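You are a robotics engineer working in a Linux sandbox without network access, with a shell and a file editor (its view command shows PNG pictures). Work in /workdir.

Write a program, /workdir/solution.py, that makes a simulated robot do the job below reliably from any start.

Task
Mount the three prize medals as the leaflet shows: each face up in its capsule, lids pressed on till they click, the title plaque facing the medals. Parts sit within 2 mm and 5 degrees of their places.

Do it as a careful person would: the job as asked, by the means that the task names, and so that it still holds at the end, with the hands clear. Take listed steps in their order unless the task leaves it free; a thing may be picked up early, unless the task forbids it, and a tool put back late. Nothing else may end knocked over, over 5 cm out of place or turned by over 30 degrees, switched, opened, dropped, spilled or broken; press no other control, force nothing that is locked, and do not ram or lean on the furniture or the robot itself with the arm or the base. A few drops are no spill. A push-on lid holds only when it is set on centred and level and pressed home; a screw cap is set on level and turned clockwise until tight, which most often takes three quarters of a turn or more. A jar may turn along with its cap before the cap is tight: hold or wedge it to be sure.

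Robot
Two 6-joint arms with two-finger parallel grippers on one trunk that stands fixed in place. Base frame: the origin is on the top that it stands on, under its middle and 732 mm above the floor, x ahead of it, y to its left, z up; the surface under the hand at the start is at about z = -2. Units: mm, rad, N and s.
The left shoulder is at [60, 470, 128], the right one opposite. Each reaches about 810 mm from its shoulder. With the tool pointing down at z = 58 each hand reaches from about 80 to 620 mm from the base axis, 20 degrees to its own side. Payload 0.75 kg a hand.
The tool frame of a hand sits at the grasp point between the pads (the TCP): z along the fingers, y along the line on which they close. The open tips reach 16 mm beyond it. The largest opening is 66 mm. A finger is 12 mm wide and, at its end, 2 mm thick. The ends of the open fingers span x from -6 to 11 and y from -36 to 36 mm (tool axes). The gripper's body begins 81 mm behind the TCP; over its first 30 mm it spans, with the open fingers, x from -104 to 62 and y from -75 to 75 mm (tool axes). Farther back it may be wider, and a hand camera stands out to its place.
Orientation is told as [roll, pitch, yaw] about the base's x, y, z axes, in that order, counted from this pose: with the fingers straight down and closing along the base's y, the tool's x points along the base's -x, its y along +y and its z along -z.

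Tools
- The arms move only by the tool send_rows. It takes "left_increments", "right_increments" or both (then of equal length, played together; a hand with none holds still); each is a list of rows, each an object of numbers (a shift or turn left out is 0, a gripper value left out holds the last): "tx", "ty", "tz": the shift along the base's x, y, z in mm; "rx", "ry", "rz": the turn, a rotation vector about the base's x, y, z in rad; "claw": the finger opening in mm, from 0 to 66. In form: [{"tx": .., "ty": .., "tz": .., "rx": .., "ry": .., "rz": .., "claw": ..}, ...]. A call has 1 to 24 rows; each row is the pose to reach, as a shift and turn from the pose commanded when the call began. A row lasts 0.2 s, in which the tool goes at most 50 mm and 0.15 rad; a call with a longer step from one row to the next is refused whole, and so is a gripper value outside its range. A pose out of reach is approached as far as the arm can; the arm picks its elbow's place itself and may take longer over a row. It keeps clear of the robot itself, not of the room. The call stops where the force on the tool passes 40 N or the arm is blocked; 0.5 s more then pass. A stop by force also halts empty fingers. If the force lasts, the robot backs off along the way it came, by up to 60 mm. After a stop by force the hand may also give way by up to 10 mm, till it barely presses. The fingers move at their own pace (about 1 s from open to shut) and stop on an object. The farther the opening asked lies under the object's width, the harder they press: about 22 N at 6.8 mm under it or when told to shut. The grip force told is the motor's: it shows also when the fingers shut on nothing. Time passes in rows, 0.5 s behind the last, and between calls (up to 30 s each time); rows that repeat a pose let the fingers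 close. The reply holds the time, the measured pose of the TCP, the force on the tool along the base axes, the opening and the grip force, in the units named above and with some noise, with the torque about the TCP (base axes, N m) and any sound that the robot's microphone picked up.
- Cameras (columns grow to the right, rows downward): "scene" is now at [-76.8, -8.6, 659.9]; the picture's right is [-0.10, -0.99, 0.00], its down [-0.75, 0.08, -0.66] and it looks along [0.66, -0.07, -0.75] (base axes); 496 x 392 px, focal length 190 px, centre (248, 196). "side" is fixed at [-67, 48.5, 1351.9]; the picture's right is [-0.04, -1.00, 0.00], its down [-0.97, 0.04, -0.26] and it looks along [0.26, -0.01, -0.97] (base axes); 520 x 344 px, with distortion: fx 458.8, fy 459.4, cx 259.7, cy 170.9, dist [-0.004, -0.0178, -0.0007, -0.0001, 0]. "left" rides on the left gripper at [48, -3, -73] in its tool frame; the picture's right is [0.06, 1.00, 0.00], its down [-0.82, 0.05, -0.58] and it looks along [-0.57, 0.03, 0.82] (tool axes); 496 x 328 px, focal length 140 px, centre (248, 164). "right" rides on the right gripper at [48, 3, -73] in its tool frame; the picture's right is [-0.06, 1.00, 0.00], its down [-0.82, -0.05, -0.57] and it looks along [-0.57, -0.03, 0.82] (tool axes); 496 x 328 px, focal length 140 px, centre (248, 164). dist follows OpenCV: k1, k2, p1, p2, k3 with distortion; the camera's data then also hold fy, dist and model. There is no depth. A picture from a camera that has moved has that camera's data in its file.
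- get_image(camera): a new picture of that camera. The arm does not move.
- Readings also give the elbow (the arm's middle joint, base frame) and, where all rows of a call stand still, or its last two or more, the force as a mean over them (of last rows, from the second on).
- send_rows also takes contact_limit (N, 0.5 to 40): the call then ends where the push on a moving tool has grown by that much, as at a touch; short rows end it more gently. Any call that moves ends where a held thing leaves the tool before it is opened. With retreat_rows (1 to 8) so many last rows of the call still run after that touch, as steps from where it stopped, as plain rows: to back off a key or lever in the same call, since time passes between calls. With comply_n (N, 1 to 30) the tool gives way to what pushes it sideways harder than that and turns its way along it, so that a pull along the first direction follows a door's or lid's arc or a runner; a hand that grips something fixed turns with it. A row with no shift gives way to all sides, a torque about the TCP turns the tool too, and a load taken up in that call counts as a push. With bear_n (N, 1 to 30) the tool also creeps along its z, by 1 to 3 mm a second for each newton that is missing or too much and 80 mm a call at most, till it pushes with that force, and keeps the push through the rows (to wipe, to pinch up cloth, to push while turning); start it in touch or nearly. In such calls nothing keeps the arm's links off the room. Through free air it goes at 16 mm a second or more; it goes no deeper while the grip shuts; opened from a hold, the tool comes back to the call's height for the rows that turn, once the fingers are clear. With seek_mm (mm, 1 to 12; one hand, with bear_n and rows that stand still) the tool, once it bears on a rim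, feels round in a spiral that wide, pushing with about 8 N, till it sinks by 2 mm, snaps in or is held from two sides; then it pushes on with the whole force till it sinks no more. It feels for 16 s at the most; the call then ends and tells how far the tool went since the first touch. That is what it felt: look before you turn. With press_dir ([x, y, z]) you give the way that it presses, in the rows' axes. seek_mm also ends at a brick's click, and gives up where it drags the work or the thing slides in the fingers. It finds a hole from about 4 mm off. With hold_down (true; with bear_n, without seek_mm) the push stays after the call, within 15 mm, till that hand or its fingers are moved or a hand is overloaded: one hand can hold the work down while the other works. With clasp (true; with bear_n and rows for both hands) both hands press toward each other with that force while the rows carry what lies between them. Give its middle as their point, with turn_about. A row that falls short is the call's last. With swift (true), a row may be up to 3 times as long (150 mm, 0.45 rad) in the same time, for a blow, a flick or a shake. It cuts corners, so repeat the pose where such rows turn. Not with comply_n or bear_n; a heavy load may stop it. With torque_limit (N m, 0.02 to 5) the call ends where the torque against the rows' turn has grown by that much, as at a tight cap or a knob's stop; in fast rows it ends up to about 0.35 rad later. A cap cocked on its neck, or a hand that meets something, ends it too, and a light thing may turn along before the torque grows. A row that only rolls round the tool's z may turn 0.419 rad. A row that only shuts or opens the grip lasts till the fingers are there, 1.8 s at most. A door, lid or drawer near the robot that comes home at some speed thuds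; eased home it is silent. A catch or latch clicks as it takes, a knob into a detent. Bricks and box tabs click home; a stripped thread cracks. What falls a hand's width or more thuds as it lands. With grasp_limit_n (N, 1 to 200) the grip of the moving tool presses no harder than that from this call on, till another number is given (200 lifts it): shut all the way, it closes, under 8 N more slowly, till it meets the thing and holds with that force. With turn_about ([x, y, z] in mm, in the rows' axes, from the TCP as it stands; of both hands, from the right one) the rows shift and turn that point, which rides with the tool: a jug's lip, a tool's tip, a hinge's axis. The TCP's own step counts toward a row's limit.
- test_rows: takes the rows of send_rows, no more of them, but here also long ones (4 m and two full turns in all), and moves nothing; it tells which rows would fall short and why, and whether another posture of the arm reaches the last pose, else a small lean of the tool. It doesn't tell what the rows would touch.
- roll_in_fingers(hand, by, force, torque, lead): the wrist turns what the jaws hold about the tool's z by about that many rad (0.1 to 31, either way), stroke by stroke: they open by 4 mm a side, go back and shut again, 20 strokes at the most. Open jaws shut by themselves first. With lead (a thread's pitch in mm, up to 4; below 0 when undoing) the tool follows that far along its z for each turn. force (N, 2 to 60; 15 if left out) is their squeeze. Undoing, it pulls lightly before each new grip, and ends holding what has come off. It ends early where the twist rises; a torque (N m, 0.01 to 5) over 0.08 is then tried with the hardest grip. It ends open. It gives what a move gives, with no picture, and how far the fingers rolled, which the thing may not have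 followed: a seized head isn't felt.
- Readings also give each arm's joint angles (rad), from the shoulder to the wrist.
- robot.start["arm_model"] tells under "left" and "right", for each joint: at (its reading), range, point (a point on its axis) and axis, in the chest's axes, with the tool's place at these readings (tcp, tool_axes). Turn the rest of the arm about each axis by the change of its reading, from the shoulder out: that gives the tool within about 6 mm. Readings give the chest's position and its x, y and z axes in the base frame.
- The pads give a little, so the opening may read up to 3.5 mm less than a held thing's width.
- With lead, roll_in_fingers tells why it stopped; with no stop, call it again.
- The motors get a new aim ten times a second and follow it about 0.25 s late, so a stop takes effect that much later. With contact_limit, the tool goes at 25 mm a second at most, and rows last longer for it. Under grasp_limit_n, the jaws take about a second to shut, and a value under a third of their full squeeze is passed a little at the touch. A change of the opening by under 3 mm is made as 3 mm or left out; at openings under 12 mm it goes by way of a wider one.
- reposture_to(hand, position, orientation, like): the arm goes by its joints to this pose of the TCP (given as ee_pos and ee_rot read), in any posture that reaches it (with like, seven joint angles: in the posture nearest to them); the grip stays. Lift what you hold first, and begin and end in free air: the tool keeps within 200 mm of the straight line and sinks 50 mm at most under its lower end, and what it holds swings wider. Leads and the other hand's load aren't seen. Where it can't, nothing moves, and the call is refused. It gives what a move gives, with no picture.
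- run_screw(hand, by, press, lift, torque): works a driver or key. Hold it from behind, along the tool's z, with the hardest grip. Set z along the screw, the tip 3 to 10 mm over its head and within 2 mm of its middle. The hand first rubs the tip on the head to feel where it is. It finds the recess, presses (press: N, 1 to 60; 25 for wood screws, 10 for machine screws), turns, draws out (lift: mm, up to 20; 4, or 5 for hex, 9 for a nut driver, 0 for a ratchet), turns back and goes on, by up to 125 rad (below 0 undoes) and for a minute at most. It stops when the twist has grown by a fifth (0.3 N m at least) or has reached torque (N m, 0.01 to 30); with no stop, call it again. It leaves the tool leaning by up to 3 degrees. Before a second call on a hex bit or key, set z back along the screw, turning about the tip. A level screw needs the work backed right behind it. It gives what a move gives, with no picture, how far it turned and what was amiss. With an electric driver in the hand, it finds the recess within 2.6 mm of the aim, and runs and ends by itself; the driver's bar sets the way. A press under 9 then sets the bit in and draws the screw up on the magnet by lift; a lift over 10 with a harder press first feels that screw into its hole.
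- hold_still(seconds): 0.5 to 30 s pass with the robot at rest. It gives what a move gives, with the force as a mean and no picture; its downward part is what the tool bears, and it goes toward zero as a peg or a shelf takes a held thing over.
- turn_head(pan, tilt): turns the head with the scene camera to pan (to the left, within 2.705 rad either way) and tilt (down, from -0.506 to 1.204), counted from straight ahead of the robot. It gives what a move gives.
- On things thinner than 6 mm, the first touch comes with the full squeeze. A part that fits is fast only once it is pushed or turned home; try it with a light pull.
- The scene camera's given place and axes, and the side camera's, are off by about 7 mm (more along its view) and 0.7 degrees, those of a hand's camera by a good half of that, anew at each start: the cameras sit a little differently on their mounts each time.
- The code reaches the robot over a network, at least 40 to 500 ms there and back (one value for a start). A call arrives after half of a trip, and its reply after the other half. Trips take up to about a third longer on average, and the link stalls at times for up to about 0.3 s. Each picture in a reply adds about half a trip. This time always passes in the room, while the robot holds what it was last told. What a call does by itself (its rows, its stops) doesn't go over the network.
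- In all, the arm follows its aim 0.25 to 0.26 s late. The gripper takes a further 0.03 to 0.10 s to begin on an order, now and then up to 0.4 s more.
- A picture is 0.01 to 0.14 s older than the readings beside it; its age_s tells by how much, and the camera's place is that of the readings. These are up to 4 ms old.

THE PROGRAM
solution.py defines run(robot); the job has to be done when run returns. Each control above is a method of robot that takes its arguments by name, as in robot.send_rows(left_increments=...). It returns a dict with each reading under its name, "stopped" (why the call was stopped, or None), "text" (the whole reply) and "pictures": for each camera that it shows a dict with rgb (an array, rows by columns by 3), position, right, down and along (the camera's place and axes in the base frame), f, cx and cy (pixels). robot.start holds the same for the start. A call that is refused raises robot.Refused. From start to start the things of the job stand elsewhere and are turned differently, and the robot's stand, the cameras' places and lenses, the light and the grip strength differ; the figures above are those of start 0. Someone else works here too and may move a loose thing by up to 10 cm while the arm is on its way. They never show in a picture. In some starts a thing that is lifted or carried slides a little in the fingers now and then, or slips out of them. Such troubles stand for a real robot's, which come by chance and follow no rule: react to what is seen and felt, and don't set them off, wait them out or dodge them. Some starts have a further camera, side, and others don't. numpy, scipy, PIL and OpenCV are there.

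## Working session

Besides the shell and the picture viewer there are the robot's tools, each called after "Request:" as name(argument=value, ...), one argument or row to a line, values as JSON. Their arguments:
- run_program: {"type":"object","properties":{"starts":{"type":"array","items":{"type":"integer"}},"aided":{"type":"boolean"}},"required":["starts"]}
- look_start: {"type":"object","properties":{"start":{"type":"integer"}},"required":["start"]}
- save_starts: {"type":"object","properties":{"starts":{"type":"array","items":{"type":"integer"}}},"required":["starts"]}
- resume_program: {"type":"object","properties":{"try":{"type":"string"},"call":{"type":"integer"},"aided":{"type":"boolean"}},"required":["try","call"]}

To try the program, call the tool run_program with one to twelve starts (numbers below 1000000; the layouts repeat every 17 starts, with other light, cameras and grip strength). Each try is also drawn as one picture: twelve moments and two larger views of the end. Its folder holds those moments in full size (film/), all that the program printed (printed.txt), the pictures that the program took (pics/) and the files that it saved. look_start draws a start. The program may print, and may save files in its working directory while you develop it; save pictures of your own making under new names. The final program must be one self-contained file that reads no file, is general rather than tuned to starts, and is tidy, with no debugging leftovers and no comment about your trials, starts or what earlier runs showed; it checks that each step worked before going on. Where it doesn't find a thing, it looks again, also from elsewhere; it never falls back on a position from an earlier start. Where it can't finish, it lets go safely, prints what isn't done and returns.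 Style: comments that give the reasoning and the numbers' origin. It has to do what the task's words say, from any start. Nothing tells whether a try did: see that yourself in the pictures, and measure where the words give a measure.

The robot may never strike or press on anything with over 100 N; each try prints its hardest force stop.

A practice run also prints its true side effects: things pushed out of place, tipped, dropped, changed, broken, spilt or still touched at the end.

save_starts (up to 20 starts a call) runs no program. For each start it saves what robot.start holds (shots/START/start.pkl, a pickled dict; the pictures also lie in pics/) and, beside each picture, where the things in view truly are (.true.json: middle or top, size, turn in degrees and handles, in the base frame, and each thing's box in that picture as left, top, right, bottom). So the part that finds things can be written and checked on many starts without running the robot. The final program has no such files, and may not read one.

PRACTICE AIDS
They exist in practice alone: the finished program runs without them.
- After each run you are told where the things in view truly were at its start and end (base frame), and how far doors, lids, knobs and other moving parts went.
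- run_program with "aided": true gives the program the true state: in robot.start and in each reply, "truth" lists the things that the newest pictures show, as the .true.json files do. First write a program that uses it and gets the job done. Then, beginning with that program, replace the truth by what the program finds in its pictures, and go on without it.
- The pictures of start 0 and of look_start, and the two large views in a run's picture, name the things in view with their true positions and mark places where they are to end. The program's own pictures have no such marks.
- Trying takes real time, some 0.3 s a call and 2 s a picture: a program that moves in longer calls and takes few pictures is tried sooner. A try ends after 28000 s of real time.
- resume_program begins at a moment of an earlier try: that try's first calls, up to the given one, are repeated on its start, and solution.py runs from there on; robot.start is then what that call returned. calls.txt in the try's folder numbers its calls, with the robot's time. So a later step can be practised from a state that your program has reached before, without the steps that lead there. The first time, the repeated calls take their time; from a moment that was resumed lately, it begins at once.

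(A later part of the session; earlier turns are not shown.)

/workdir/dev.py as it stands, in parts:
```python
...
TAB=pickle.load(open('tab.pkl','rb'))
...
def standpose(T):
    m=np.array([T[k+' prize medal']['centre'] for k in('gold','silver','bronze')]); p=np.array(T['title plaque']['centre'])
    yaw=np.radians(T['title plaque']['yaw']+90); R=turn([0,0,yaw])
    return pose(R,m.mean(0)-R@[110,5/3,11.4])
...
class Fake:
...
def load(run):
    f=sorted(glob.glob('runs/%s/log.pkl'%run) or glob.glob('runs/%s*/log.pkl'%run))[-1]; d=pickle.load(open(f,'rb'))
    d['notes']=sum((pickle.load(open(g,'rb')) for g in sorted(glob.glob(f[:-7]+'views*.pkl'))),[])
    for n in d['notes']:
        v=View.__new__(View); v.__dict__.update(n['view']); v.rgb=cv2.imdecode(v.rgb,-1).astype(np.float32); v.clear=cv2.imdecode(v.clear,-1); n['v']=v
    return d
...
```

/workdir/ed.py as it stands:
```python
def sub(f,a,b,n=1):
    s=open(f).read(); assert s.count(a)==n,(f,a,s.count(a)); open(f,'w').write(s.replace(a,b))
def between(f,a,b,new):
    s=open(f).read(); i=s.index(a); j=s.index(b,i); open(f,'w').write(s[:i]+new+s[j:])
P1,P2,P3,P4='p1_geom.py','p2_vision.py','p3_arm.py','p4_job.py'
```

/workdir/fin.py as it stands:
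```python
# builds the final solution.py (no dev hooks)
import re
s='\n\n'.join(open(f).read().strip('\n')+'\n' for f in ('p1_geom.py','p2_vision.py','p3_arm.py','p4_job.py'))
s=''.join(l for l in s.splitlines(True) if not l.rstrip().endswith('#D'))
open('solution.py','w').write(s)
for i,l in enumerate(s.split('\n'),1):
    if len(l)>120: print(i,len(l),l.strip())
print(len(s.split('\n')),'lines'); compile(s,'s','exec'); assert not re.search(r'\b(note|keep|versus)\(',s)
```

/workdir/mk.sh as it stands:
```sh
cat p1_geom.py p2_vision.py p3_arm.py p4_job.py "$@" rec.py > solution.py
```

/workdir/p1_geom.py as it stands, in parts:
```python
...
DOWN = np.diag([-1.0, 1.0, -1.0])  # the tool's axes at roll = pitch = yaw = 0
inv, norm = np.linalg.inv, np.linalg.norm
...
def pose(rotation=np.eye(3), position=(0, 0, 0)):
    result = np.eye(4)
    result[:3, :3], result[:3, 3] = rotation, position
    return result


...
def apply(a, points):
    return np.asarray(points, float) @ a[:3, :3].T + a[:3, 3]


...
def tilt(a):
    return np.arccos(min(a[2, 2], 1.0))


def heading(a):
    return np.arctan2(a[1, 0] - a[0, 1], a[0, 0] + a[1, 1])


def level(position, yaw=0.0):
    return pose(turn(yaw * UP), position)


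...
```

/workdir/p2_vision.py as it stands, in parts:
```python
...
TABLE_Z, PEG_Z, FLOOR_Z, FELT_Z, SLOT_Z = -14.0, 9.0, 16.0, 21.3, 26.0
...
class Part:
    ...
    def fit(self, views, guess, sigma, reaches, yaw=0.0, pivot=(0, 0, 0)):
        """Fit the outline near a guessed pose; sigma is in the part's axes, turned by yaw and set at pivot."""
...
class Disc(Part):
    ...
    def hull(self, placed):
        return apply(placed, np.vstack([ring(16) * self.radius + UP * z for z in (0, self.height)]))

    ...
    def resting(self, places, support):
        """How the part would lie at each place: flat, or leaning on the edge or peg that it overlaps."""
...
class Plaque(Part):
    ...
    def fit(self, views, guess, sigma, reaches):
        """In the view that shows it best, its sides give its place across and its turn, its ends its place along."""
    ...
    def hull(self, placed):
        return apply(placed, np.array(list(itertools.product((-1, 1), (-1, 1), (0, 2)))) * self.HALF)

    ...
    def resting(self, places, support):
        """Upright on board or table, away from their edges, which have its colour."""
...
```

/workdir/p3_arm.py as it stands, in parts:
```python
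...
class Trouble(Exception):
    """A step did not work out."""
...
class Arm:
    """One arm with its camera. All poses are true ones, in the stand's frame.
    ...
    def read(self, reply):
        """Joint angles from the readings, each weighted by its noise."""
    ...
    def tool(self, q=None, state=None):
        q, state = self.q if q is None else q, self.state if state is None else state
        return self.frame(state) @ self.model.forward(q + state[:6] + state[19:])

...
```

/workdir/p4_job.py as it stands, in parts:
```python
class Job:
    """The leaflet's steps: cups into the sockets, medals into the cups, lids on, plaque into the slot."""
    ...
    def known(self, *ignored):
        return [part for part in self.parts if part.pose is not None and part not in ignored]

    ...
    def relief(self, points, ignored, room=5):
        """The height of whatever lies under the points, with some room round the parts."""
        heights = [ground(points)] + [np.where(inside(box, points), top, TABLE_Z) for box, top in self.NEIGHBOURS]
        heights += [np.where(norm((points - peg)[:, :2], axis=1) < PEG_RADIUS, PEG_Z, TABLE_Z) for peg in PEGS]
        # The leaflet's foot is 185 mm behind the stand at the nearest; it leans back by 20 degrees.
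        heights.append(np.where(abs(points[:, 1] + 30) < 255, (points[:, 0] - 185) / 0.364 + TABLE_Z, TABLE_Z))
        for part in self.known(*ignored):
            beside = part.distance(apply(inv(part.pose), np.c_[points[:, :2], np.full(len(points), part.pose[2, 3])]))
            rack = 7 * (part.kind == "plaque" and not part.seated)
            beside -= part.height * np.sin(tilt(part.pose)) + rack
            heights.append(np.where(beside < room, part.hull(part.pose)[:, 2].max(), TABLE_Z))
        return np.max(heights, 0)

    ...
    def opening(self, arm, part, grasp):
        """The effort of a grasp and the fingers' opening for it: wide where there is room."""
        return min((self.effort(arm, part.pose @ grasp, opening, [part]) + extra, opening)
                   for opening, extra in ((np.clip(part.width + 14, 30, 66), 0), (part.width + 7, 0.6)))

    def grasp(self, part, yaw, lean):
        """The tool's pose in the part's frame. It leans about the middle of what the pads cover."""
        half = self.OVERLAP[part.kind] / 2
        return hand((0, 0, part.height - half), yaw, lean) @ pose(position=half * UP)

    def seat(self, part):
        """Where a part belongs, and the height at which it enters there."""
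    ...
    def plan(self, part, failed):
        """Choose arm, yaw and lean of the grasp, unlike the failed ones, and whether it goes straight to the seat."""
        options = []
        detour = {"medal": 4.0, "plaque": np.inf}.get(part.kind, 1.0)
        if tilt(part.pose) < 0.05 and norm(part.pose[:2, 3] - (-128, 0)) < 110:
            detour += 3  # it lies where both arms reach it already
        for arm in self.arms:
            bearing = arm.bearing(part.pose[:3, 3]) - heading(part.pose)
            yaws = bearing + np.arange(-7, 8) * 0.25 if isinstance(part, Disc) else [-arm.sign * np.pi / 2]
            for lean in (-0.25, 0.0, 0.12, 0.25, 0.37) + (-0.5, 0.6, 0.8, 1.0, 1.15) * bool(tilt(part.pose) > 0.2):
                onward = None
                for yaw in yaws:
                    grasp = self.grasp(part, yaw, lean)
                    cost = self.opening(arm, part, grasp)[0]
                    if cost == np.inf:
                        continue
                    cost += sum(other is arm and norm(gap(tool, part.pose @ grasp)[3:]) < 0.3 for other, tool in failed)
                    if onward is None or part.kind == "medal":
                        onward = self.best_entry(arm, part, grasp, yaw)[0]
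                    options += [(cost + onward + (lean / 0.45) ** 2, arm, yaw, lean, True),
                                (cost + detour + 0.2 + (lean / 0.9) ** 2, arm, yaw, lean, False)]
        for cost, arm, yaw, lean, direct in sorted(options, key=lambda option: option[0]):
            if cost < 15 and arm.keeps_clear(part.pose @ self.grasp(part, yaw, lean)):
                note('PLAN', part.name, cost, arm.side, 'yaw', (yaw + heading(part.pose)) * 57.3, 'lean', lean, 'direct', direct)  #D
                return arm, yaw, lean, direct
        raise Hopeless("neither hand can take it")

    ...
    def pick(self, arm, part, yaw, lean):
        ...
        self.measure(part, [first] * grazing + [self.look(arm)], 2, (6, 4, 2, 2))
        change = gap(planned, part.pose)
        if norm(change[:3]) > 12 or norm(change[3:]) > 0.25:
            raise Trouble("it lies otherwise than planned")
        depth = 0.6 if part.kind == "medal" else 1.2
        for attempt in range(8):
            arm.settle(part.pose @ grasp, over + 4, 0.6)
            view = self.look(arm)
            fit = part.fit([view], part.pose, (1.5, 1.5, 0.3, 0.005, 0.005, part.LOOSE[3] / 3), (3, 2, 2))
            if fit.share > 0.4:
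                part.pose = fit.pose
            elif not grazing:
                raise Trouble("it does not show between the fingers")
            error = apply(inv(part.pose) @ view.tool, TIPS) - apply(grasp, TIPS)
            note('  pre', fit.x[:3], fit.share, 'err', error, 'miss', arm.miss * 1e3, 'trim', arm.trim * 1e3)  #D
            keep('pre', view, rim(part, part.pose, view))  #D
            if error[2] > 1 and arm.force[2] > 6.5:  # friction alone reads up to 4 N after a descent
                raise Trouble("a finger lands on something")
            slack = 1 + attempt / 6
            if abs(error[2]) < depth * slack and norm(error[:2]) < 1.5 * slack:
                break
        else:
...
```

View /workdir/v/a.png

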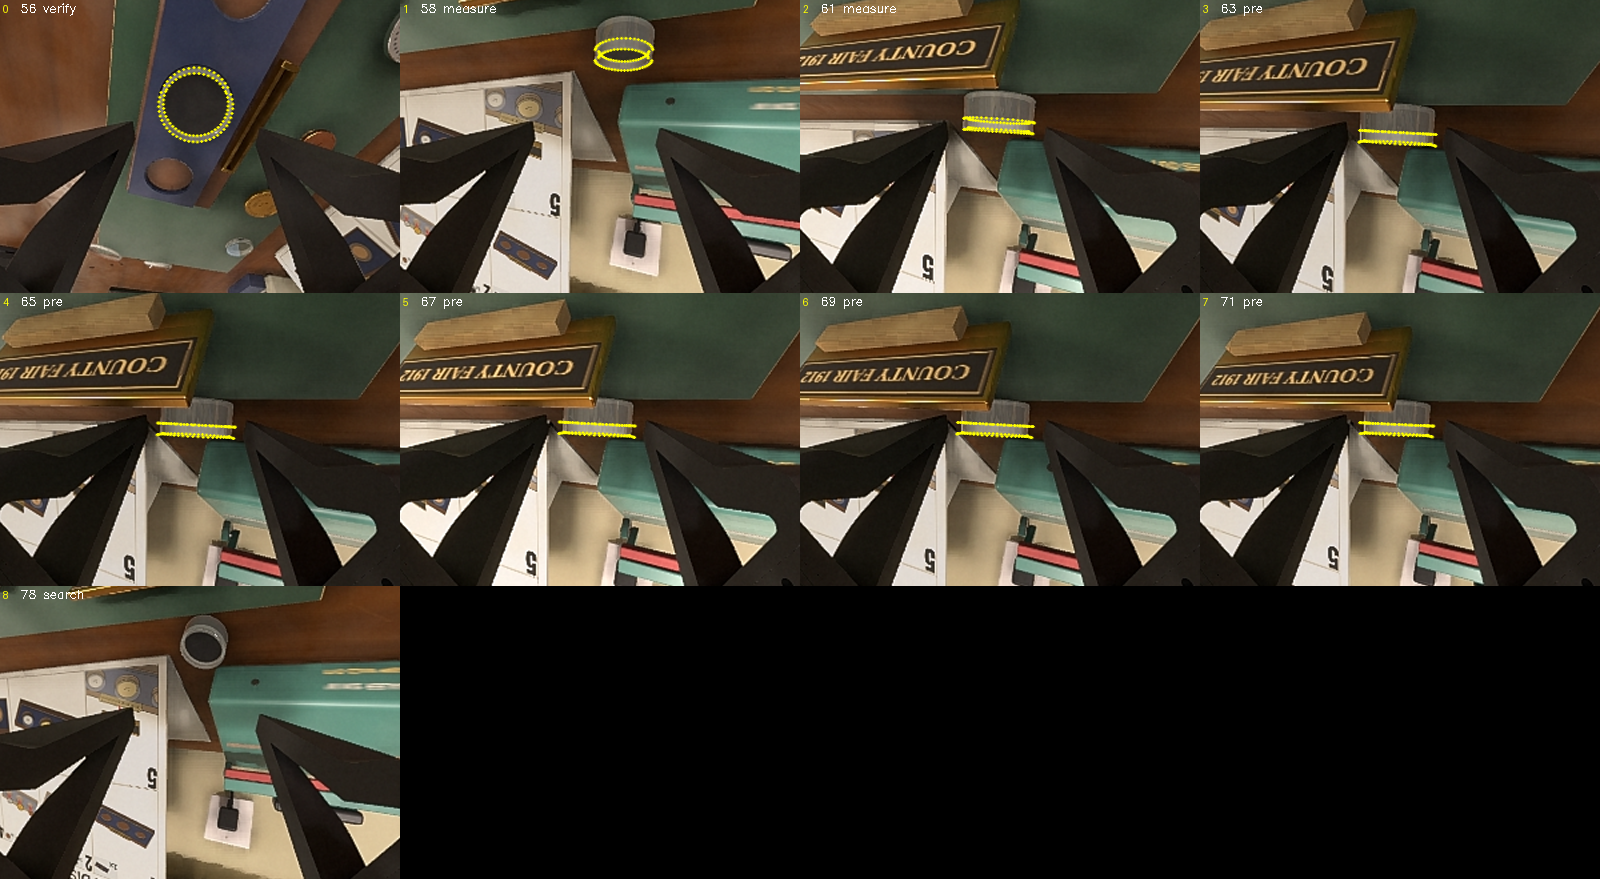

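```bash
cd /workdir && cat x1.py; cat t7.py; python3 - <<'E'
exec(open('dev.py').read())
for k in range(17):
    T=TAB[k]; S=standpose(T)
    if k==0: print(list(T))
    print(k,[(n[:10],apply(inv(S),t['centre']).round(),t['size'],round(t['yaw']-heading(S)*57.3)) for n,t in T.items() if 'leaf' in n or 'sealer' in n][:2])
E
```

```text
exec(open('dev.py').read()); exec(open('p4_job.py').read().replace('if cost < 12 and','if cost < 1e3 and').replace("        return (np.minimum(clashes, 1) @","        global DBG; DBG=(clashes[0],np.argmax(heights[0]+.8-points[:,2]),points[np.argmax(heights[0]+.8-points[:,2])],stretch**2,tilt(tool@pose(DOWN)))\n        return (np.minimum(clashes, 1) @"))
Arm.keeps_clear=lambda s,t:True
s=pickle.load(open('shots/0/start.pkl','rb'))
for st,name,c in (((269,-85,-7),'small cup',(180,158)),((281,66,-2),'small cup',(168,177)),((254,33,3),'large lid',(147,-342)),((270,0,0),'large cup',(175,300)),((270,0,0),'medium cup',(180,280)),((270,0,0),'medium lid',(175,-200)),((270,0,0),'medium lid',(175,-300)),((270,0,0),'small cup',(200,230))):
    J=Job(Fake(s)); S=level((*st[:2],10),np.radians(st[2]))
    for a in J.arms: a.base=inv(S)
    J.parts[-1].pose=level((133,215,0)); p=[p for p in J.parts if p.name==name][0]; p.pose=p.resting(np.array([[*c,0.]]),J.support)[0]
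    note=print
    try: arm,yaw,lean,_=J.plan(p,[]); J.opening(arm,p,J.grasp(p,yaw,lean)); print('   ',tilt(p.pose),DBG)
    except Hopeless: print('none')
for k in range(17):
    T=TAB[k]; S=standpose(T)
    if 'medal leaflet' in T: t=T['medal leaflet']; print(k,apply(inv(S),t['centre']).round(),t['size'],t['yaw']-T['title plaque']['yaw'],end='; ')
exec(open('dev.py').read()); exec(open('p4_job.py').read())
Arm.keeps_clear=lambda s,t:True
seed=int(sys.argv[1]); rng=np.random.default_rng(seed); s=pickle.load(open('shots/0/start.pkl','rb'))
for it in range(int(sys.argv[2])):
    J=Job(Fake(s)); S=level((rng.uniform(232,296),rng.uniform(-98,98),10),np.radians(rng.uniform(-8,8)))
    for a in J.arms: a.base=inv(S)
    J.parts=[p for p in J.parts if p.kind!='capsule']
    for p in sorted(J.parts,key=lambda p:p.kind in('cup','lid')):
        if p.kind=='plaque': p.pose=level((133,215,0))
        elif p.kind=='medal': p.pose=level((110,dict(large=-90,small=0,medium=95)[p.size],9))
        else:
            while 1:
                c=np.array([rng.uniform(-112,185 if p.kind=='cup' else 150),rng.uniform(158,335 if p.kind=='cup' else 350)*(1 if p.kind=='cup' else -1),0])
                if all(o.distance(c-o.pose[:3,3])>p.radius+14 for o in J.known()): break
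            p.pose=p.resting(c[None],J.support)[0]
    o=[]
    for p in J.parts:
        for k in range(3):
            got=[]; note=lambda *a:got.append(a); w='%s(%d,%d t%d)'%(p.name,*p.pose[:2,3],tilt(p.pose)*57.3)
            try: arm,yaw,lean,direct=J.plan(p,[])
            except Hopeless as e: o.append('FAIL '+w); p.pose=level(J.seat(p)[0]); break
            g=got[0]
            if g[2]>5.5: o.append('%s:%s%s %.1f'%(w,arm.side[0].upper(),'' if direct else '>',g[2]))
            if direct: p.pose=level(J.seat(p)[0]); break
            p.pose=level((-128,0,TABLE_Z))
        else: o.append('LOOP '+w)
    print('%d,%d,%d'%(*S[:2,3],heading(S)*57.3),'; '.join(o),flush=True)
['small capsule cup', 'bronze prize medal', 'large capsule cup', 'gold prize medal', 'medium capsule cup', 'silver prize medal', 'title plaque', 'large capsule lid', 'medium capsule lid', 'medal stand', 'medal board', 'library seal press lever', 'library seal press seal die', 'sleeve heat sealer bar', 'medal leaflet', 'library seal press', 'small capsule lid', 'postage printer print key', 'numbering press knob', 'postage printer', 'postcard bundle', 'numbering press']Traceback (most recent call last):
  File "<stdin>", line 5, in <module>
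KeyError: 'size'
```

```bash
cd /workdir && python3 - <<'E'
exec(open('dev.py').read())
for k in range(17):
    T=TAB[k]; S=standpose(T)
    print(k,S[:2,3].round(),round(heading(S)*57.3),[(n[:10],apply(inv(S),t['centre']).round().tolist(),t.get('size'),round(t.get('yaw',0)-heading(S)*57.3)) for n,t in T.items() if 'leaf' in n or 'sealer' in n][:3])
E
sed -i 's/if cost < 12 and/if cost < 15 and/' x1.py; python3 x1.py | head -18
```

```text
0 [274.  14.] -6 [('sleeve hea', [319.0, 345.0, 82.0], None, 6), ('medal leaf', [312.0, 4.0, 118.0], [420.0, 193.0, 265.0], -94)]
1 [261. -64.] -2 [('sleeve hea', [318.0, 345.0, 82.0], None, 2)]
2 [256.  13.] -4 []
3 [256.  22.] 5 [('medal leaf', [316.0, -17.0, 118.0], [420.0, 193.0, 265.0], -87), ('sleeve hea', [322.0, 344.0, 82.0], None, -5), ('sleeve hea', [311.0, 344.0, 24.0], [220.0, 175.0, 76.0], -90)]
4 [273.  -2.] -1 [('sleeve hea', [322.0, 343.0, 82.0], None, 1), ('sleeve hea', [311.0, 343.0, 23.0], [220.0, 175.0, 76.0], -90)]
5 [290. -92.] 0 [('sleeve hea', [316.0, 346.0, 81.0], None, 0), ('sleeve hea', [305.0, 346.0, 23.0], [220.0, 175.0, 76.0], -90)]
6 [288.   7.] -5 [('medal leaf', [306.0, -9.0, 118.0], [420.0, 193.0, 265.0], -94)]
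7 [268.  60.] 4 []
8 [287. -33.] -7 [('medal leaf', [308.0, -9.0, 118.0], [420.0, 193.0, 265.0], -85)]
9 [238. -86.] 1 [('sleeve hea', [320.0, 345.0, 82.0], None, -1), ('sleeve hea', [309.0, 346.0, 23.0], [220.0, 175.0, 76.0], -90)]
10 [262.  80.] 2 []
11 [266.   3.] -6 [('medal leaf', [288.0, -28.0, 118.0], [420.0, 193.0, 265.0], -90), ('sleeve hea', [317.0, 346.0, 82.0], None, 6)]
12 [243. -61.] -5 [('sleeve hea', [318.0, 346.0, 82.0], None, 5), ('medal leaf', [328.0, -68.0, 118.0], [420.0, 193.0, 265.0], -90)]
13 [250.  49.] -3 []
14 [238. -57.] -7 [('medal leaf', [322.0, -6.0, 118.0], [420.0, 193.0, 265.0], -87), ('sleeve hea', [318.0, 346.0, 81.0], None, 7)]
15 [241. -60.] -6 [('medal leaf', [292.0, -35.0, 118.0], [420.0, 193.0, 265.0], -89), ('sleeve hea', [321.0, 343.0, 82.0], None, 6)]
16 [265.  55.] 7 []
PLAN small cup 12.298350892040906 left yaw 4.043836766566621 lean 1.0 direct False
    0.4710407546111969 (np.float64(5.113449427691208), np.int64(16), array([193.58, 133.65,   5.27]), np.float64(0.024705666763859113), np.float64(0.5308399016404246))
PLAN small cup 10.954308452006362 left yaw -42.87155589316899 lean 0.37 direct False
    0.0 (np.float64(6.1917316604335895), np.int64(28), array([241.41, 147.06, 135.58]), 0.0, np.float64(0.36999999999999983))Traceback (most recent call last):
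  File "/workdir/x1.py", line 9, in <module>
    try: arm,yaw,lean,_=J.plan(p,[]); J.opening(arm,p,J.grasp(p,yaw,lean)); print('   ',tilt(p.pose),DBG)
                        ~~~~~~^^^^^^
  File "<string>", line 280, in plan
  File "<string>", line 255, in best_entry
  File "<string>", line 235, in seat
TypeError: 'NoneType' object is not subscriptable
```

```bash
cd /workdir && cat > x1.py <<'E'
exec(open('dev.py').read()); src=open('p4_job.py').read().replace('if cost < 15 and','if cost < 1e3 and').replace("        return (np.minimum(clashes, 1) @","        global DBG; DBG=(round(clashes[0],1),int(np.argmax(heights[0]+.8-points[:,2])),points[np.argmax(heights[0]+.8-points[:,2])].round(),round(stretch**2,1),round(tilt(tool@pose(DOWN)),2))\n        return (np.minimum(clashes, 1) @")
if len(sys.argv)>1: src=src.replace("bool(tilt(part.pose) > 0.2)","1")
exec(src)
Arm.keeps_clear=lambda s,t:True
s=pickle.load(open('shots/0/start.pkl','rb'))
for st,name,c in (((269,-85,-7),'small cup',(180,158)),((281,66,-2),'small cup',(168,177)),((254,33,3),'large lid',(147,-342)),((270,0,0),'large cup',(175,300)),((270,0,0),'large cup',(195,300)),((270,0,0),'large cup',(196,200)),((270,0,0),'medium cup',(180,280)),((270,0,0),'medium lid',(175,-200)),((270,0,0),'medium lid',(195,-200)),((270,0,0),'medium lid',(175,-300)),((256,22,5),'small cup',(194.4,230.8)),((256,22,5),'small cup',(200,280))):
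    J=Job(Fake(s)); S=level((*st[:2],10),np.radians(st[2]))
    for a in J.arms: a.base=inv(S)
    if 'lid' in name:
        for p in J.parts[:3]: p.pose=level(J.seat(p)[0])
    J.parts[-1].pose=level((133,215,0)); p=[p for p in J.parts if p.name==name][0]; p.pose=p.resting(np.array([[*c,0.]]),J.support)[0]
    try: arm,yaw,lean,_=J.plan(p,[]); J.opening(arm,p,J.grasp(p,yaw,lean)); print('   ',c,round(tilt(p.pose),2),*DBG)
    except Hopeless: print('none')
E
python3 x1.py; echo; python3 x1.py all
```

```text
PLAN small cup 12.30 left yaw 4.04 lean 1.00 direct False
    (180, 158) 0.47 5.1 16 [194. 134.   5.] 0.0 0.53
PLAN small cup 10.95 left yaw -42.87 lean 0.37 direct False
    (168, 177) 0.0 6.2 28 [241. 147. 136.] 0.0 0.37
PLAN large lid 11.12 right yaw 36.57 lean 0.37 direct True
    (147, -342) 0.0 5.3 34 [ 223. -321.  116.] 0.0 0.37
PLAN large cup 1.32 left yaw 4.81 lean 0.25 direct True
    (175, 300) 0.32 0.0 2 [180. 333.  -1.] 0.0 0.14
PLAN large cup 1.49 left yaw 5.86 lean 0.25 direct True
    (195, 300) 0.0 0.0 1 [188. 329.  -5.] 0.0 0.25
PLAN large cup 51.28 left yaw 37.98 lean 0.25 direct True
    (196, 200) 0.0 85.4 16 [220. 178.  -3.] 0.0 0.25
PLAN medium cup 1.79 left yaw -11.67 lean 0.60 direct False
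    (180, 280) 0.4 0.0 3 [187. 308.   1.] 0.0 0.22
PLAN medium lid 3.73 right yaw 6.39 lean 1.00 direct False
    (175, -200) 0.47 0.0 6 [ 165. -166.    9.] 0.0 0.54
PLAN medium lid 55.71 right yaw 133.96 lean -0.25 direct True
    (195, -200) 0.0 94.8 17 [ 221. -182.   -9.] 0.0 0.25
PLAN medium lid 2.91 right yaw 9.49 lean 0.80 direct False
    (175, -300) 0.33 0.0 17 [ 178. -331.  -11.] 0.0 0.58
PLAN small cup 36.86 left yaw 23.72 lean 0.25 direct True
    (194.4, 230.8) 0.0 56.6 16 [209. 210.  -3.] 0.0 0.25
PLAN small cup 2.08 left yaw 1.39 lean 0.37 direct False
    (200, 280) 0.0 0.0 1 [196. 302.  -5.] 0.0 0.37

PLAN small cup 12.30 left yaw 4.04 lean 1.00 direct False
    (180, 158) 0.47 5.1 16 [194. 134.   5.] 0.0 0.53
PLAN small cup 2.64 left yaw -28.55 lean 0.60 direct False
    (168, 177) 0.0 0.0 15 [156. 158.   8.] 0.0 0.6
PLAN large lid 2.40 right yaw 122.52 lean -0.50 direct False
    (147, -342) 0.0 0.0 0 [ 118. -357.  -12.] 0.0 0.5
PLAN large cup 1.32 left yaw 4.81 lean 0.25 direct True
    (175, 300) 0.32 0.0 2 [180. 333.  -1.] 0.0 0.14
PLAN large cup 1.49 left yaw 5.86 lean 0.25 direct True
    (195, 300) 0.0 0.0 1 [188. 329.  -5.] 0.0 0.25
PLAN large cup 22.75 left yaw -4.99 lean 0.60 direct False
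    (196, 200) 0.0 26.9 14 [199. 170.  -1.] 0.0 0.6
PLAN medium cup 1.79 left yaw -11.67 lean 0.60 direct False
    (180, 280) 0.4 0.0 3 [187. 308.   1.] 0.0 0.22
PLAN medium lid 3.73 right yaw 6.39 lean 1.00 direct False
    (175, -200) 0.47 0.0 6 [ 165. -166.    9.] 0.0 0.54
PLAN medium lid 31.85 right yaw 5.04 lean 0.60 direct False
    (195, -200) 0.0 43.4 16 [ 203. -231.   -7.] 0.0 0.6
PLAN medium lid 2.91 right yaw 9.49 lean 0.80 direct False
    (175, -300) 0.33 0.0 17 [ 178. -331.  -11.] 0.0 0.58
PLAN small cup 11.25 left yaw -19.25 lean 0.60 direct False
    (194.4, 230.8) 0.0 8.3 14 [193. 208.  -1.] 0.0 0.6
PLAN small cup 2.08 left yaw 1.39 lean 0.37 direct False
    (200, 280) 0.0 0.0 1 [196. 302.  -5.] 0.0 0.37
```

```bash
cd /workdir && cat > e.py <<'E'
from ed import *
between(P4,"        # The leaflet's foot is 185 mm","        for part in self.known(*ignored):\n            beside",'''        # The leaflet's foot is 185 mm behind the stand at the nearest, and behind all parts. It leans back by 20 degrees.
        foot = max([185] + [part.hull(part.pose)[:, 0].max() for part in self.known() if abs(part.pose[1, 3] + 30) < 275])
        heights.append(np.where(abs(points[:, 1] + 30) < 255, (points[:, 0] - foot) / 0.364 + TABLE_Z, TABLE_Z))
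''')
sub(P4,"        # The leaflet's foot is 185 mm behind the stand at the nearest, and behind all parts. It leans back by 20 degrees.\n        foot = max([185] + [part.hull(part.pose)[:, 0].max() for part in self.known() if abs(part.pose[1, 3] + 30) < 275])\n",
"        # The leaflet leans back by 20 degrees. Its foot is 185 mm or more behind the stand, and behind the parts.\n        foot = max([185] + [part.hull(part.pose)[:, 0].max() for part in self.known() if part.pose[1, 3] < 245])\n")
sub(P4,"            for lean in (-0.25, 0.0, 0.12, 0.25, 0.37) + (-0.5, 0.6, 0.8, 1.0, 1.15) * bool(tilt(part.pose) > 0.2):\n","            for lean in leans:\n")
sub(P4,"            detour += 3  # it lies where both arms reach it already\n","""            detour += 3  # it lies where both arms reach it already
        leans = (-0.25, 0.0, 0.12, 0.25, 0.37)
        if tilt(part.pose) > 0.2 or part.pose[0, 3] > 142:  # it leans itself, or lies close to leaflet or machines
            leans += (-0.5, 0.5, 0.6, 0.8, 1.0, 1.15)
""")
sub(P4,"if cost < 15 and","if cost < 25 and")
sub(P4,"""            fit = part.fit([view], part.pose, (1.5, 1.5, 0.3, 0.005, 0.005, part.LOOSE[3] / 3), (3, 2, 2))
            if fit.share > 0.4:
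                part.pose = fit.pose
            elif not grazing:
                raise Trouble("it does not show between the fingers")
""","""            fit = part.fit([view], part.pose, (1.5, 1.5, 0.3, 0.005, 0.005, part.LOOSE[3] / 3), (3, 2, 2))
            if not grazing:
                if fit.share < 0.4:
                    raise Trouble("it does not show between the fingers")
                part.pose = fit.pose
""")
E
python3 e.py; sed -i 's/if cost < 15 and/if cost < 25 and/' x1.py; python3 x1.py; grep -h "PLAN.*lean \(0.80\|1.00\|1.15\|0.60\|-0.50\)" runs/02[2-6]*/notes.txt -H | cut -c1-120
```

```text
PLAN small cup 3.37 left yaw -10.28 lean 1.00 direct False
    (180, 158) 0.47 0.0 3 [188. 182.  -1.] 0.0 0.54
PLAN small cup 2.20 left yaw -28.55 lean 0.50 direct False
    (168, 177) 0.0 0.0 15 [155. 158.   8.] 0.0 0.5
PLAN large lid 2.40 right yaw 122.52 lean -0.50 direct False
    (147, -342) 0.0 0.0 0 [ 118. -357.  -12.] 0.0 0.5
PLAN large cup 1.32 left yaw 4.81 lean 0.25 direct True
    (175, 300) 0.32 0.0 2 [180. 333.  -1.] 0.0 0.14
PLAN large cup 1.49 left yaw 5.86 lean 0.25 direct True
    (195, 300) 0.0 0.0 1 [188. 329.  -5.] 0.0 0.25
PLAN large cup 1.77 left yaw 37.98 lean 0.25 direct True
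    (196, 200) 0.0 0.0 6 [167. 223.   5.] 0.0 0.25
PLAN medium cup 1.59 left yaw 2.66 lean 0.50 direct False
    (180, 280) 0.4 0.0 17 [182. 252.   3.] 0.0 0.1
PLAN medium lid 3.39 right yaw 20.72 lean 1.00 direct False
    (175, -200) 0.47 0.0 1 [ 166. -173.    3.] 0.0 0.58
PLAN medium lid 2.38 right yaw 5.04 lean 0.50 direct False
    (195, -200) 0.0 0.0 1 [ 190. -171.  -12.] 0.0 0.5
PLAN medium lid 2.91 right yaw 9.49 lean 0.80 direct False
    (175, -300) 0.33 0.0 17 [ 178. -331.  -11.] 0.0 0.58
PLAN small cup 1.15 left yaw 23.72 lean 0.25 direct True
    (194.4, 230.8) 0.0 0.0 1 [182. 250.  -5.] 0.0 0.25
PLAN small cup 2.08 left yaw 1.39 lean 0.37 direct False
    (200, 280) 0.0 0.0 1 [196. 302.  -5.] 0.0 0.37
runs/023_start103/notes.txt:94 PLAN medium cup 1.60 left yaw -89.73 lean -0.50 direct False
runs/023_start104/notes.txt:75 PLAN medium cup 3.43 left yaw -12.69 lean 1.00 direct False
runs/023_start105/notes.txt:67 PLAN small cup 4.01 left yaw -18.97 lean 1.15 direct False
runs/023_start105/notes.txt:75 PLAN small cup 4.84 left yaw -19.00 lean 1.15 direct False
runs/023_start105/notes.txt:83 PLAN small cup 5.84 left yaw -18.99 lean 1.15 direct False
runs/024_start120/notes.txt:78 PLAN medium cup 1.60 left yaw -90.47 lean -0.50 direct False
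runs/024_start121/notes.txt:77 PLAN medium cup 3.52 left yaw -11.96 lean 1.00 direct False
runs/024_start122/notes.txt:50 PLAN small cup 3.89 left yaw -19.50 lean 1.15 direct False
runs/025_start130/notes.txt:183 PLAN small medal 4.71 right yaw 2.30 lean 0.60 direct True
runs/026_start137/notes.txt:83 PLAN medium cup 1.60 left yaw -90.87 lean -0.50 direct False
runs/026_start138/notes.txt:79 PLAN medium cup 3.43 left yaw -12.38 lean 1.00 direct False
runs/026_start139/notes.txt:56 PLAN small cup 3.92 left yaw -19.69 lean 1.15 direct False
```

```bash
cd /workdir && python3 fin.py && ./mk.sh && rm -rf runs/01* runs/020* runs/021* 2>/dev/null; du -sh runs; df -h . | tail -1
```

```text
1510 lines
3.9G	runs
/dev/vda        252G  5.3G   76G   7% /
```

Request:
run_program(
  starts=[139,146,148,149,150,151,152,153,154,155,156,157],
  aided=true,
)

```text
start 139: the program ran to its end; ended at 724 s after 456 calls; force stops 0; side effects: none; picture: runs/027_start139/film.png
truly, at the start (base frame, mm): small capsule cup middle [418.0, 278.0, 9.0], turned 48.0 degrees; bronze prize medal middle [366.0, 32.0, 18.0], turned -85.0 degrees; large capsule cup middle [298.0, 247.0, 15.0], turned 95.0 degrees; gold prize medal middle [373.0, -58.0, 18.0], turned -85.0 degrees; medium capsule cup middle [326.0, 335.0, 15.0], turned -46.0 degrees; silver prize medal middle [358.0, 127.0, 18.0], turned -85.0 degrees; title plaque middle [371.0, 248.0, 23.0], turned -85.0 degrees; small capsule lid middle [411.0, -169.0, 11.0], turned -179.0 degrees; large capsule lid middle [215.0, -286.0, 8.0], turned 76.0 degrees; medium capsule lid middle [311.0, -292.0, 8.0], turned 14.0 degrees; medal stand middle [256.0, 23.0, 20.0], turned -85.0 degrees; medal board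 middle [301.0, 27.0, 5.0], turned -85.0 degrees; medal leaflet middle [573.0, 33.0, 125.0], turned -82.0 degrees; library seal press lever middle [219.0, 597.0, 125.0], turned to -0.0 degrees (shut 0.0, open 26.0); sleeve heat sealer bar middle [547.0, 393.0, 89.0], turned to -0.0 degrees (shut 0.0, open 24.0); picture postcard middle [695.0, 244.0, 436.0], turned -85.0 degrees
truly, at the end (base frame, mm): small capsule cup middle [239.0, 98.0, 31.0], turned -18.0 degrees; bronze prize medal middle [239.0, 98.0, 37.0], turned -85.0 degrees; large capsule cup middle [245.0, 22.0, 31.0], turned 70.0 degrees; gold prize medal middle [245.0, 23.0, 37.0], turned -84.0 degrees; medium capsule cup middle [252.0, -55.0, 31.0], turned -76.0 degrees; silver prize medal middle [251.0, -56.0, 37.0], turned -85.0 degrees; title plaque middle [295.0, 27.0, 39.0], turned -85.0 degrees; small capsule lid middle [239.0, 98.0, 38.0], turned -162.0 degrees; large capsule lid middle [245.0, 22.0, 38.0], turned 94.0 degrees; medium capsule lid middle [252.0, -55.0, 38.0], turned 121.0 degrees; numbering press knob middle [332.0, -548.0, 68.0], turned to -0.0 degrees (shut 0.0, open 18.0); library seal press lever middle [219.0, 597.0, 125.0], turned to -0.0 degrees (shut 0.0, open 26.0); library seal press seal die middle [246.0, 599.0, 51.0], slid to -0.0 (shut 0.0, open 16.0); numbering press middle [336.0, -547.0, 36.0], turned -85.0 degrees; library seal press middle [246.0, 599.0, 43.0], turned -85.0 degrees; sleeve heat sealer bar middle [547.0, 393.0, 89.0], turned to -0.0 degrees (shut 0.0, open 24.0)
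truly, parts that move: library seal press lever turns from 0 (shut) to 26 (open) degrees: -0 at the start, -0 to -0 on the way, -0 at the end; sleeve heat sealer bar turns from 0 (shut) to 24 (open) degrees: -0 at the start, -0 to -0 on the way, -0 at the end; library seal press seal die slides from 0 (shut) to 16 (open) mm: -0 at the start, -0 to -0 on the way, -0 at the end; numbering press knob turns from 0 (shut) to 18 (open) degrees: -0 at the start, -0 to -0 on the way, -0 at the end; postage printer print key slides from 0 (shut) to 3 (open) mm: -0 at the start, -0 to -0 on the way, -0 at the end; desk right top drawer slides from 0 (shut) to 360 (open) mm: 66.8 at the start, 66.8 to 66.8 on the way, 66.8 at the end
All three medals and the plaque are mounted.

start 146: the program ran to its end; ended at 664 s after 436 calls; force stops 0; side effects: none; picture: runs/027_start146/film.png
truly, at the start (base frame, mm): small capsule cup middle [249.0, 387.0, 22.0], turned 82.0 degrees; bronze prize medal middle [372.0, 84.0, 25.0], turned -88.0 degrees; large capsule cup middle [211.0, 243.0, 22.0], turned 112.0 degrees; gold prize medal middle [376.0, -6.0, 25.0], turned -88.0 degrees; medium capsule cup middle [322.0, 411.0, 15.0], turned -175.0 degrees; silver prize medal middle [369.0, 179.0, 25.0], turned -88.0 degrees; title plaque middle [387.0, 300.0, 29.0], turned -88.0 degrees; small capsule lid middle [367.0, -105.0, 18.0], turned -51.0 degrees; large capsule lid middle [242.0, -220.0, 18.0], turned -170.0 degrees; medium capsule lid middle [185.0, -103.0, 16.0], turned 69.0 degrees; numbering press knob middle [315.0, -493.0, 74.0], turned to -0.0 degrees (shut 0.0, open 18.0); numbering press middle [319.0, -493.0, 42.0], turned -88.0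 degrees; library seal press lever middle [249.0, 655.0, 132.0], turned to -0.0 degrees (shut 0.0, open 26.0); postcard bundle middle [617.0, -497.0, 54.0], turned -107.0 degrees; postcard bundle middle [606.0, -487.0, 32.0], turned -81.0 degrees; postage printer print key middle [573.0, -273.0, 130.0], slid to -0.0 (shut 0.0, open 3.0)
truly, at the end (base frame, mm): small capsule cup middle [249.0, 156.0, 38.0], turned 28.0 degrees; bronze prize medal middle [249.0, 156.0, 43.0], turned -88.0 degrees; large capsule cup middle [252.0, 79.0, 38.0], turned 104.0 degrees; gold prize medal middle [251.0, 79.0, 43.0], turned -89.0 degrees; medium capsule cup middle [255.0, 1.0, 38.0], turned 86.0 degrees; silver prize medal middle [255.0, 2.0, 43.0], turned -88.0 degrees; title plaque middle [302.0, 81.0, 45.0], turned -88.0 degrees; small capsule lid middle [249.0, 156.0, 45.0], turned -5.0 degrees; large capsule lid middle [252.0, 79.0, 45.0], turned -156.0 degrees; medium capsule lid middle [255.0, 1.0, 45.0], turned 34.0 degrees; numbering press knob middle [315.0, -493.0, 74.0], turned to -0.0 degrees (shut 0.0, open 18.0); numbering press middle [319.0, -493.0, 42.0], turned -88.0 degrees; library seal press lever middle [249.0, 655.0, 132.0], turned to -0.0 degrees (shut 0.0, open 26.0); library seal press seal die middle [276.0, 656.0, 58.0], slid to -0.0 (shut 0.0, open 16.0); sleeve heat sealer bar middle [568.0, 437.0, 96.0], turned to -0.0 degrees (shut 0.0, open 24.0); library seal press middle [276.0, 656.0, 49.0], turned -88.0 degrees
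truly, parts that move: numbering press knob turns from 0 (shut) to 18 (open) degrees: -0 at the start, -0 to -0 on the way, -0 at the end; library seal press lever turns from 0 (shut) to 26 (open) degrees: -0 at the start, -0 to -0 on the way, -0 at the end; postage printer print key slides from 0 (shut) to 3 (open) mm: -0 at the start, -0 to -0 on the way, -0 at the end; library seal press seal die slides from 0 (shut) to 16 (open) mm: -0 at the start, -0 to -0 on the way, -0 at the end; sleeve heat sealer bar turns from 0 (shut) to 24 (open) degrees: -0 at the start, -0 to -0 on the way, -0 at the end; desk right top drawer slides from 0 (shut) to 360 (open) mm: 0 at the start, 0 to 0 on the way, 0 at the end
All three medals and the plaque are mounted.

start 148: the program ran to its end; ended at 611 s after 408 calls; force stops 0; side effects: none; picture: runs/027_start148/film.png
truly, at the start (base frame, mm): small capsule cup middle [180.0, 273.0, 8.0], turned 28.0 degrees; bronze prize medal middle [352.0, -71.0, 25.0], turned -95.0 degrees; large capsule cup middle [315.0, 251.0, 19.0], turned -45.0 degrees; gold prize medal middle [345.0, -160.0, 25.0], turned -95.0 degrees; medium capsule cup middle [327.0, 161.0, 22.0], turned -59.0 degrees; silver prize medal middle [360.0, 24.0, 25.0], turned -95.0 degrees; title plaque middle [393.0, 142.0, 29.0], turned -95.0 degrees; small capsule lid middle [324.0, -307.0, 18.0], turned 79.0 degrees; large capsule lid middle [144.0, -329.0, 18.0], turned -40.0 degrees; medium capsule lid middle [239.0, -227.0, 18.0], turned 80.0 degrees; medal stand middle [243.0, -61.0, 26.0], turned -95.0 degrees; medal board middle [287.0, -65.0, 11.0], turned -95.0 degrees; medal leaflet middle [563.0, -157.0, 132.0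], turned -95.0 degrees; library seal press lever middle [299.0, 511.0, 132.0], turned to -0.0 degrees (shut 0.0, open 26.0); sleeve heat sealer bar middle [590.0, 256.0, 96.0], turned to -0.0 degrees (shut 0.0, open 24.0); library seal press seal die middle [326.0, 509.0, 58.0], slid to -0.0 (shut 0.0, open 16.0)
truly, at the end (base frame, mm): small capsule cup middle [238.0, 15.0, 38.0], turned 19.0 degrees; bronze prize medal middle [238.0, 14.0, 43.0], turned -96.0 degrees; large capsule cup middle [232.0, -61.0, 38.0], turned -165.0 degrees; gold prize medal middle [231.0, -61.0, 43.0], turned -95.0 degrees; medium capsule cup middle [226.0, -138.0, 38.0], turned -124.0 degrees; silver prize medal middle [225.0, -138.0, 43.0], turned -94.0 degrees; title plaque middle [282.0, -64.0, 45.0], turned -95.0 degrees; small capsule lid middle [238.0, 15.0, 44.0], turned 117.0 degrees; large capsule lid middle [232.0, -61.0, 44.0], turned 14.0 degrees; medium capsule lid middle [226.0, -138.0, 44.0], turned 88.0 degrees; library seal press lever middle [299.0, 511.0, 132.0], turned to -0.0 degrees (shut 0.0, open 26.0); library seal press seal die middle [326.0, 509.0, 58.0], slid to -0.0 (shut 0.0, open 16.0); library seal press middle [326.0, 509.0, 49.0], turned -95.0 degrees; postage printer print key middle [507.0, -450.0, 129.0], slid to -0.0 (shut 0.0, open 3.0); numbering press knob middle [224.0, -637.0, 74.0], turned to -0.0 degrees (shut 0.0, open 18.0); postage printer middle [520.0, -451.0, 62.0], turned -95.0 degrees
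truly, parts that move: library seal press lever turns from 0 (shut) to 26 (open) degrees: -0 at the start, -0 to -0 on the way, -0 at the end; sleeve heat sealer bar turns from 0 (shut) to 24 (open) degrees: -0 at the start, -0 to -0 on the way, -0 at the end; library seal press seal die slides from 0 (shut) to 16 (open) mm: -0 at the start, -0 to -0 on the way, -0 at the end; coin counting bank zero key slides from 0 (shut) to 3 (open) mm: -0 at the start, -0 to -0 on the way, -0 at the end; postage printer print key slides from 0 (shut) to 3 (open) mm: -0 at the start, -0 to -0 on the way, -0 at the end; numbering press knob turns from 0 (shut) to 18 (open) degrees: -0 at the start, -0 to -0 on the way, -0 at the end; hole punch lever turns from 0 (shut) to 20 (open) degrees: -0 at the start, -0 to -0 on the way, -0 at the end; desk right top drawer slides from 0 (shut) to 360 (open) mm: 0 at the start, 0 to 0 on the way, 0 at the end
All three medals and the plaque are mounted.

start 149: the program ran to its end; ended at 768 s after 433 calls; force stops 0; side effects: none; picture: runs/027_start149/film.png
truly, at the start (base frame, mm): small capsule cup middle [264.0, 352.0, 20.0], turned 69.0 degrees; bronze prize medal middle [360.0, 43.0, 23.0], turned -93.0 degrees; large capsule cup middle [295.0, 254.0, 20.0], turned 69.0 degrees; gold prize medal middle [356.0, -47.0, 23.0], turned -93.0 degrees; medium capsule cup middle [341.0, 323.0, 20.0], turned 4.0 degrees; silver prize medal middle [365.0, 138.0, 23.0], turned -93.0 degrees; title plaque middle [394.0, 257.0, 27.0], turned -93.0 degrees; small capsule lid middle [291.0, -136.0, 16.0], turned -139.0 degrees; large capsule lid middle [225.0, -246.0, 16.0], turned 147.0 degrees; medium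 capsule lid middle [217.0, -122.0, 16.0], turned -93.0 degrees; numbering press knob middle [251.0, -527.0, 72.0], turned to -0.0 degrees (shut 0.0, open 18.0); postage printer print key middle [528.0, -331.0, 127.0], slid to -0.0 (shut 0.0, open 3.0); postcard bundle middle [552.0, -557.0, 52.0], turned -112.0 degrees; postcard bundle middle [542.0, -547.0, 30.0], turned -86.0 degrees; numbering press middle [255.0, -527.0, 40.0], turned -93.0 degrees; postage printer middle [540.0, -331.0, 60.0], turned -93.0 degrees
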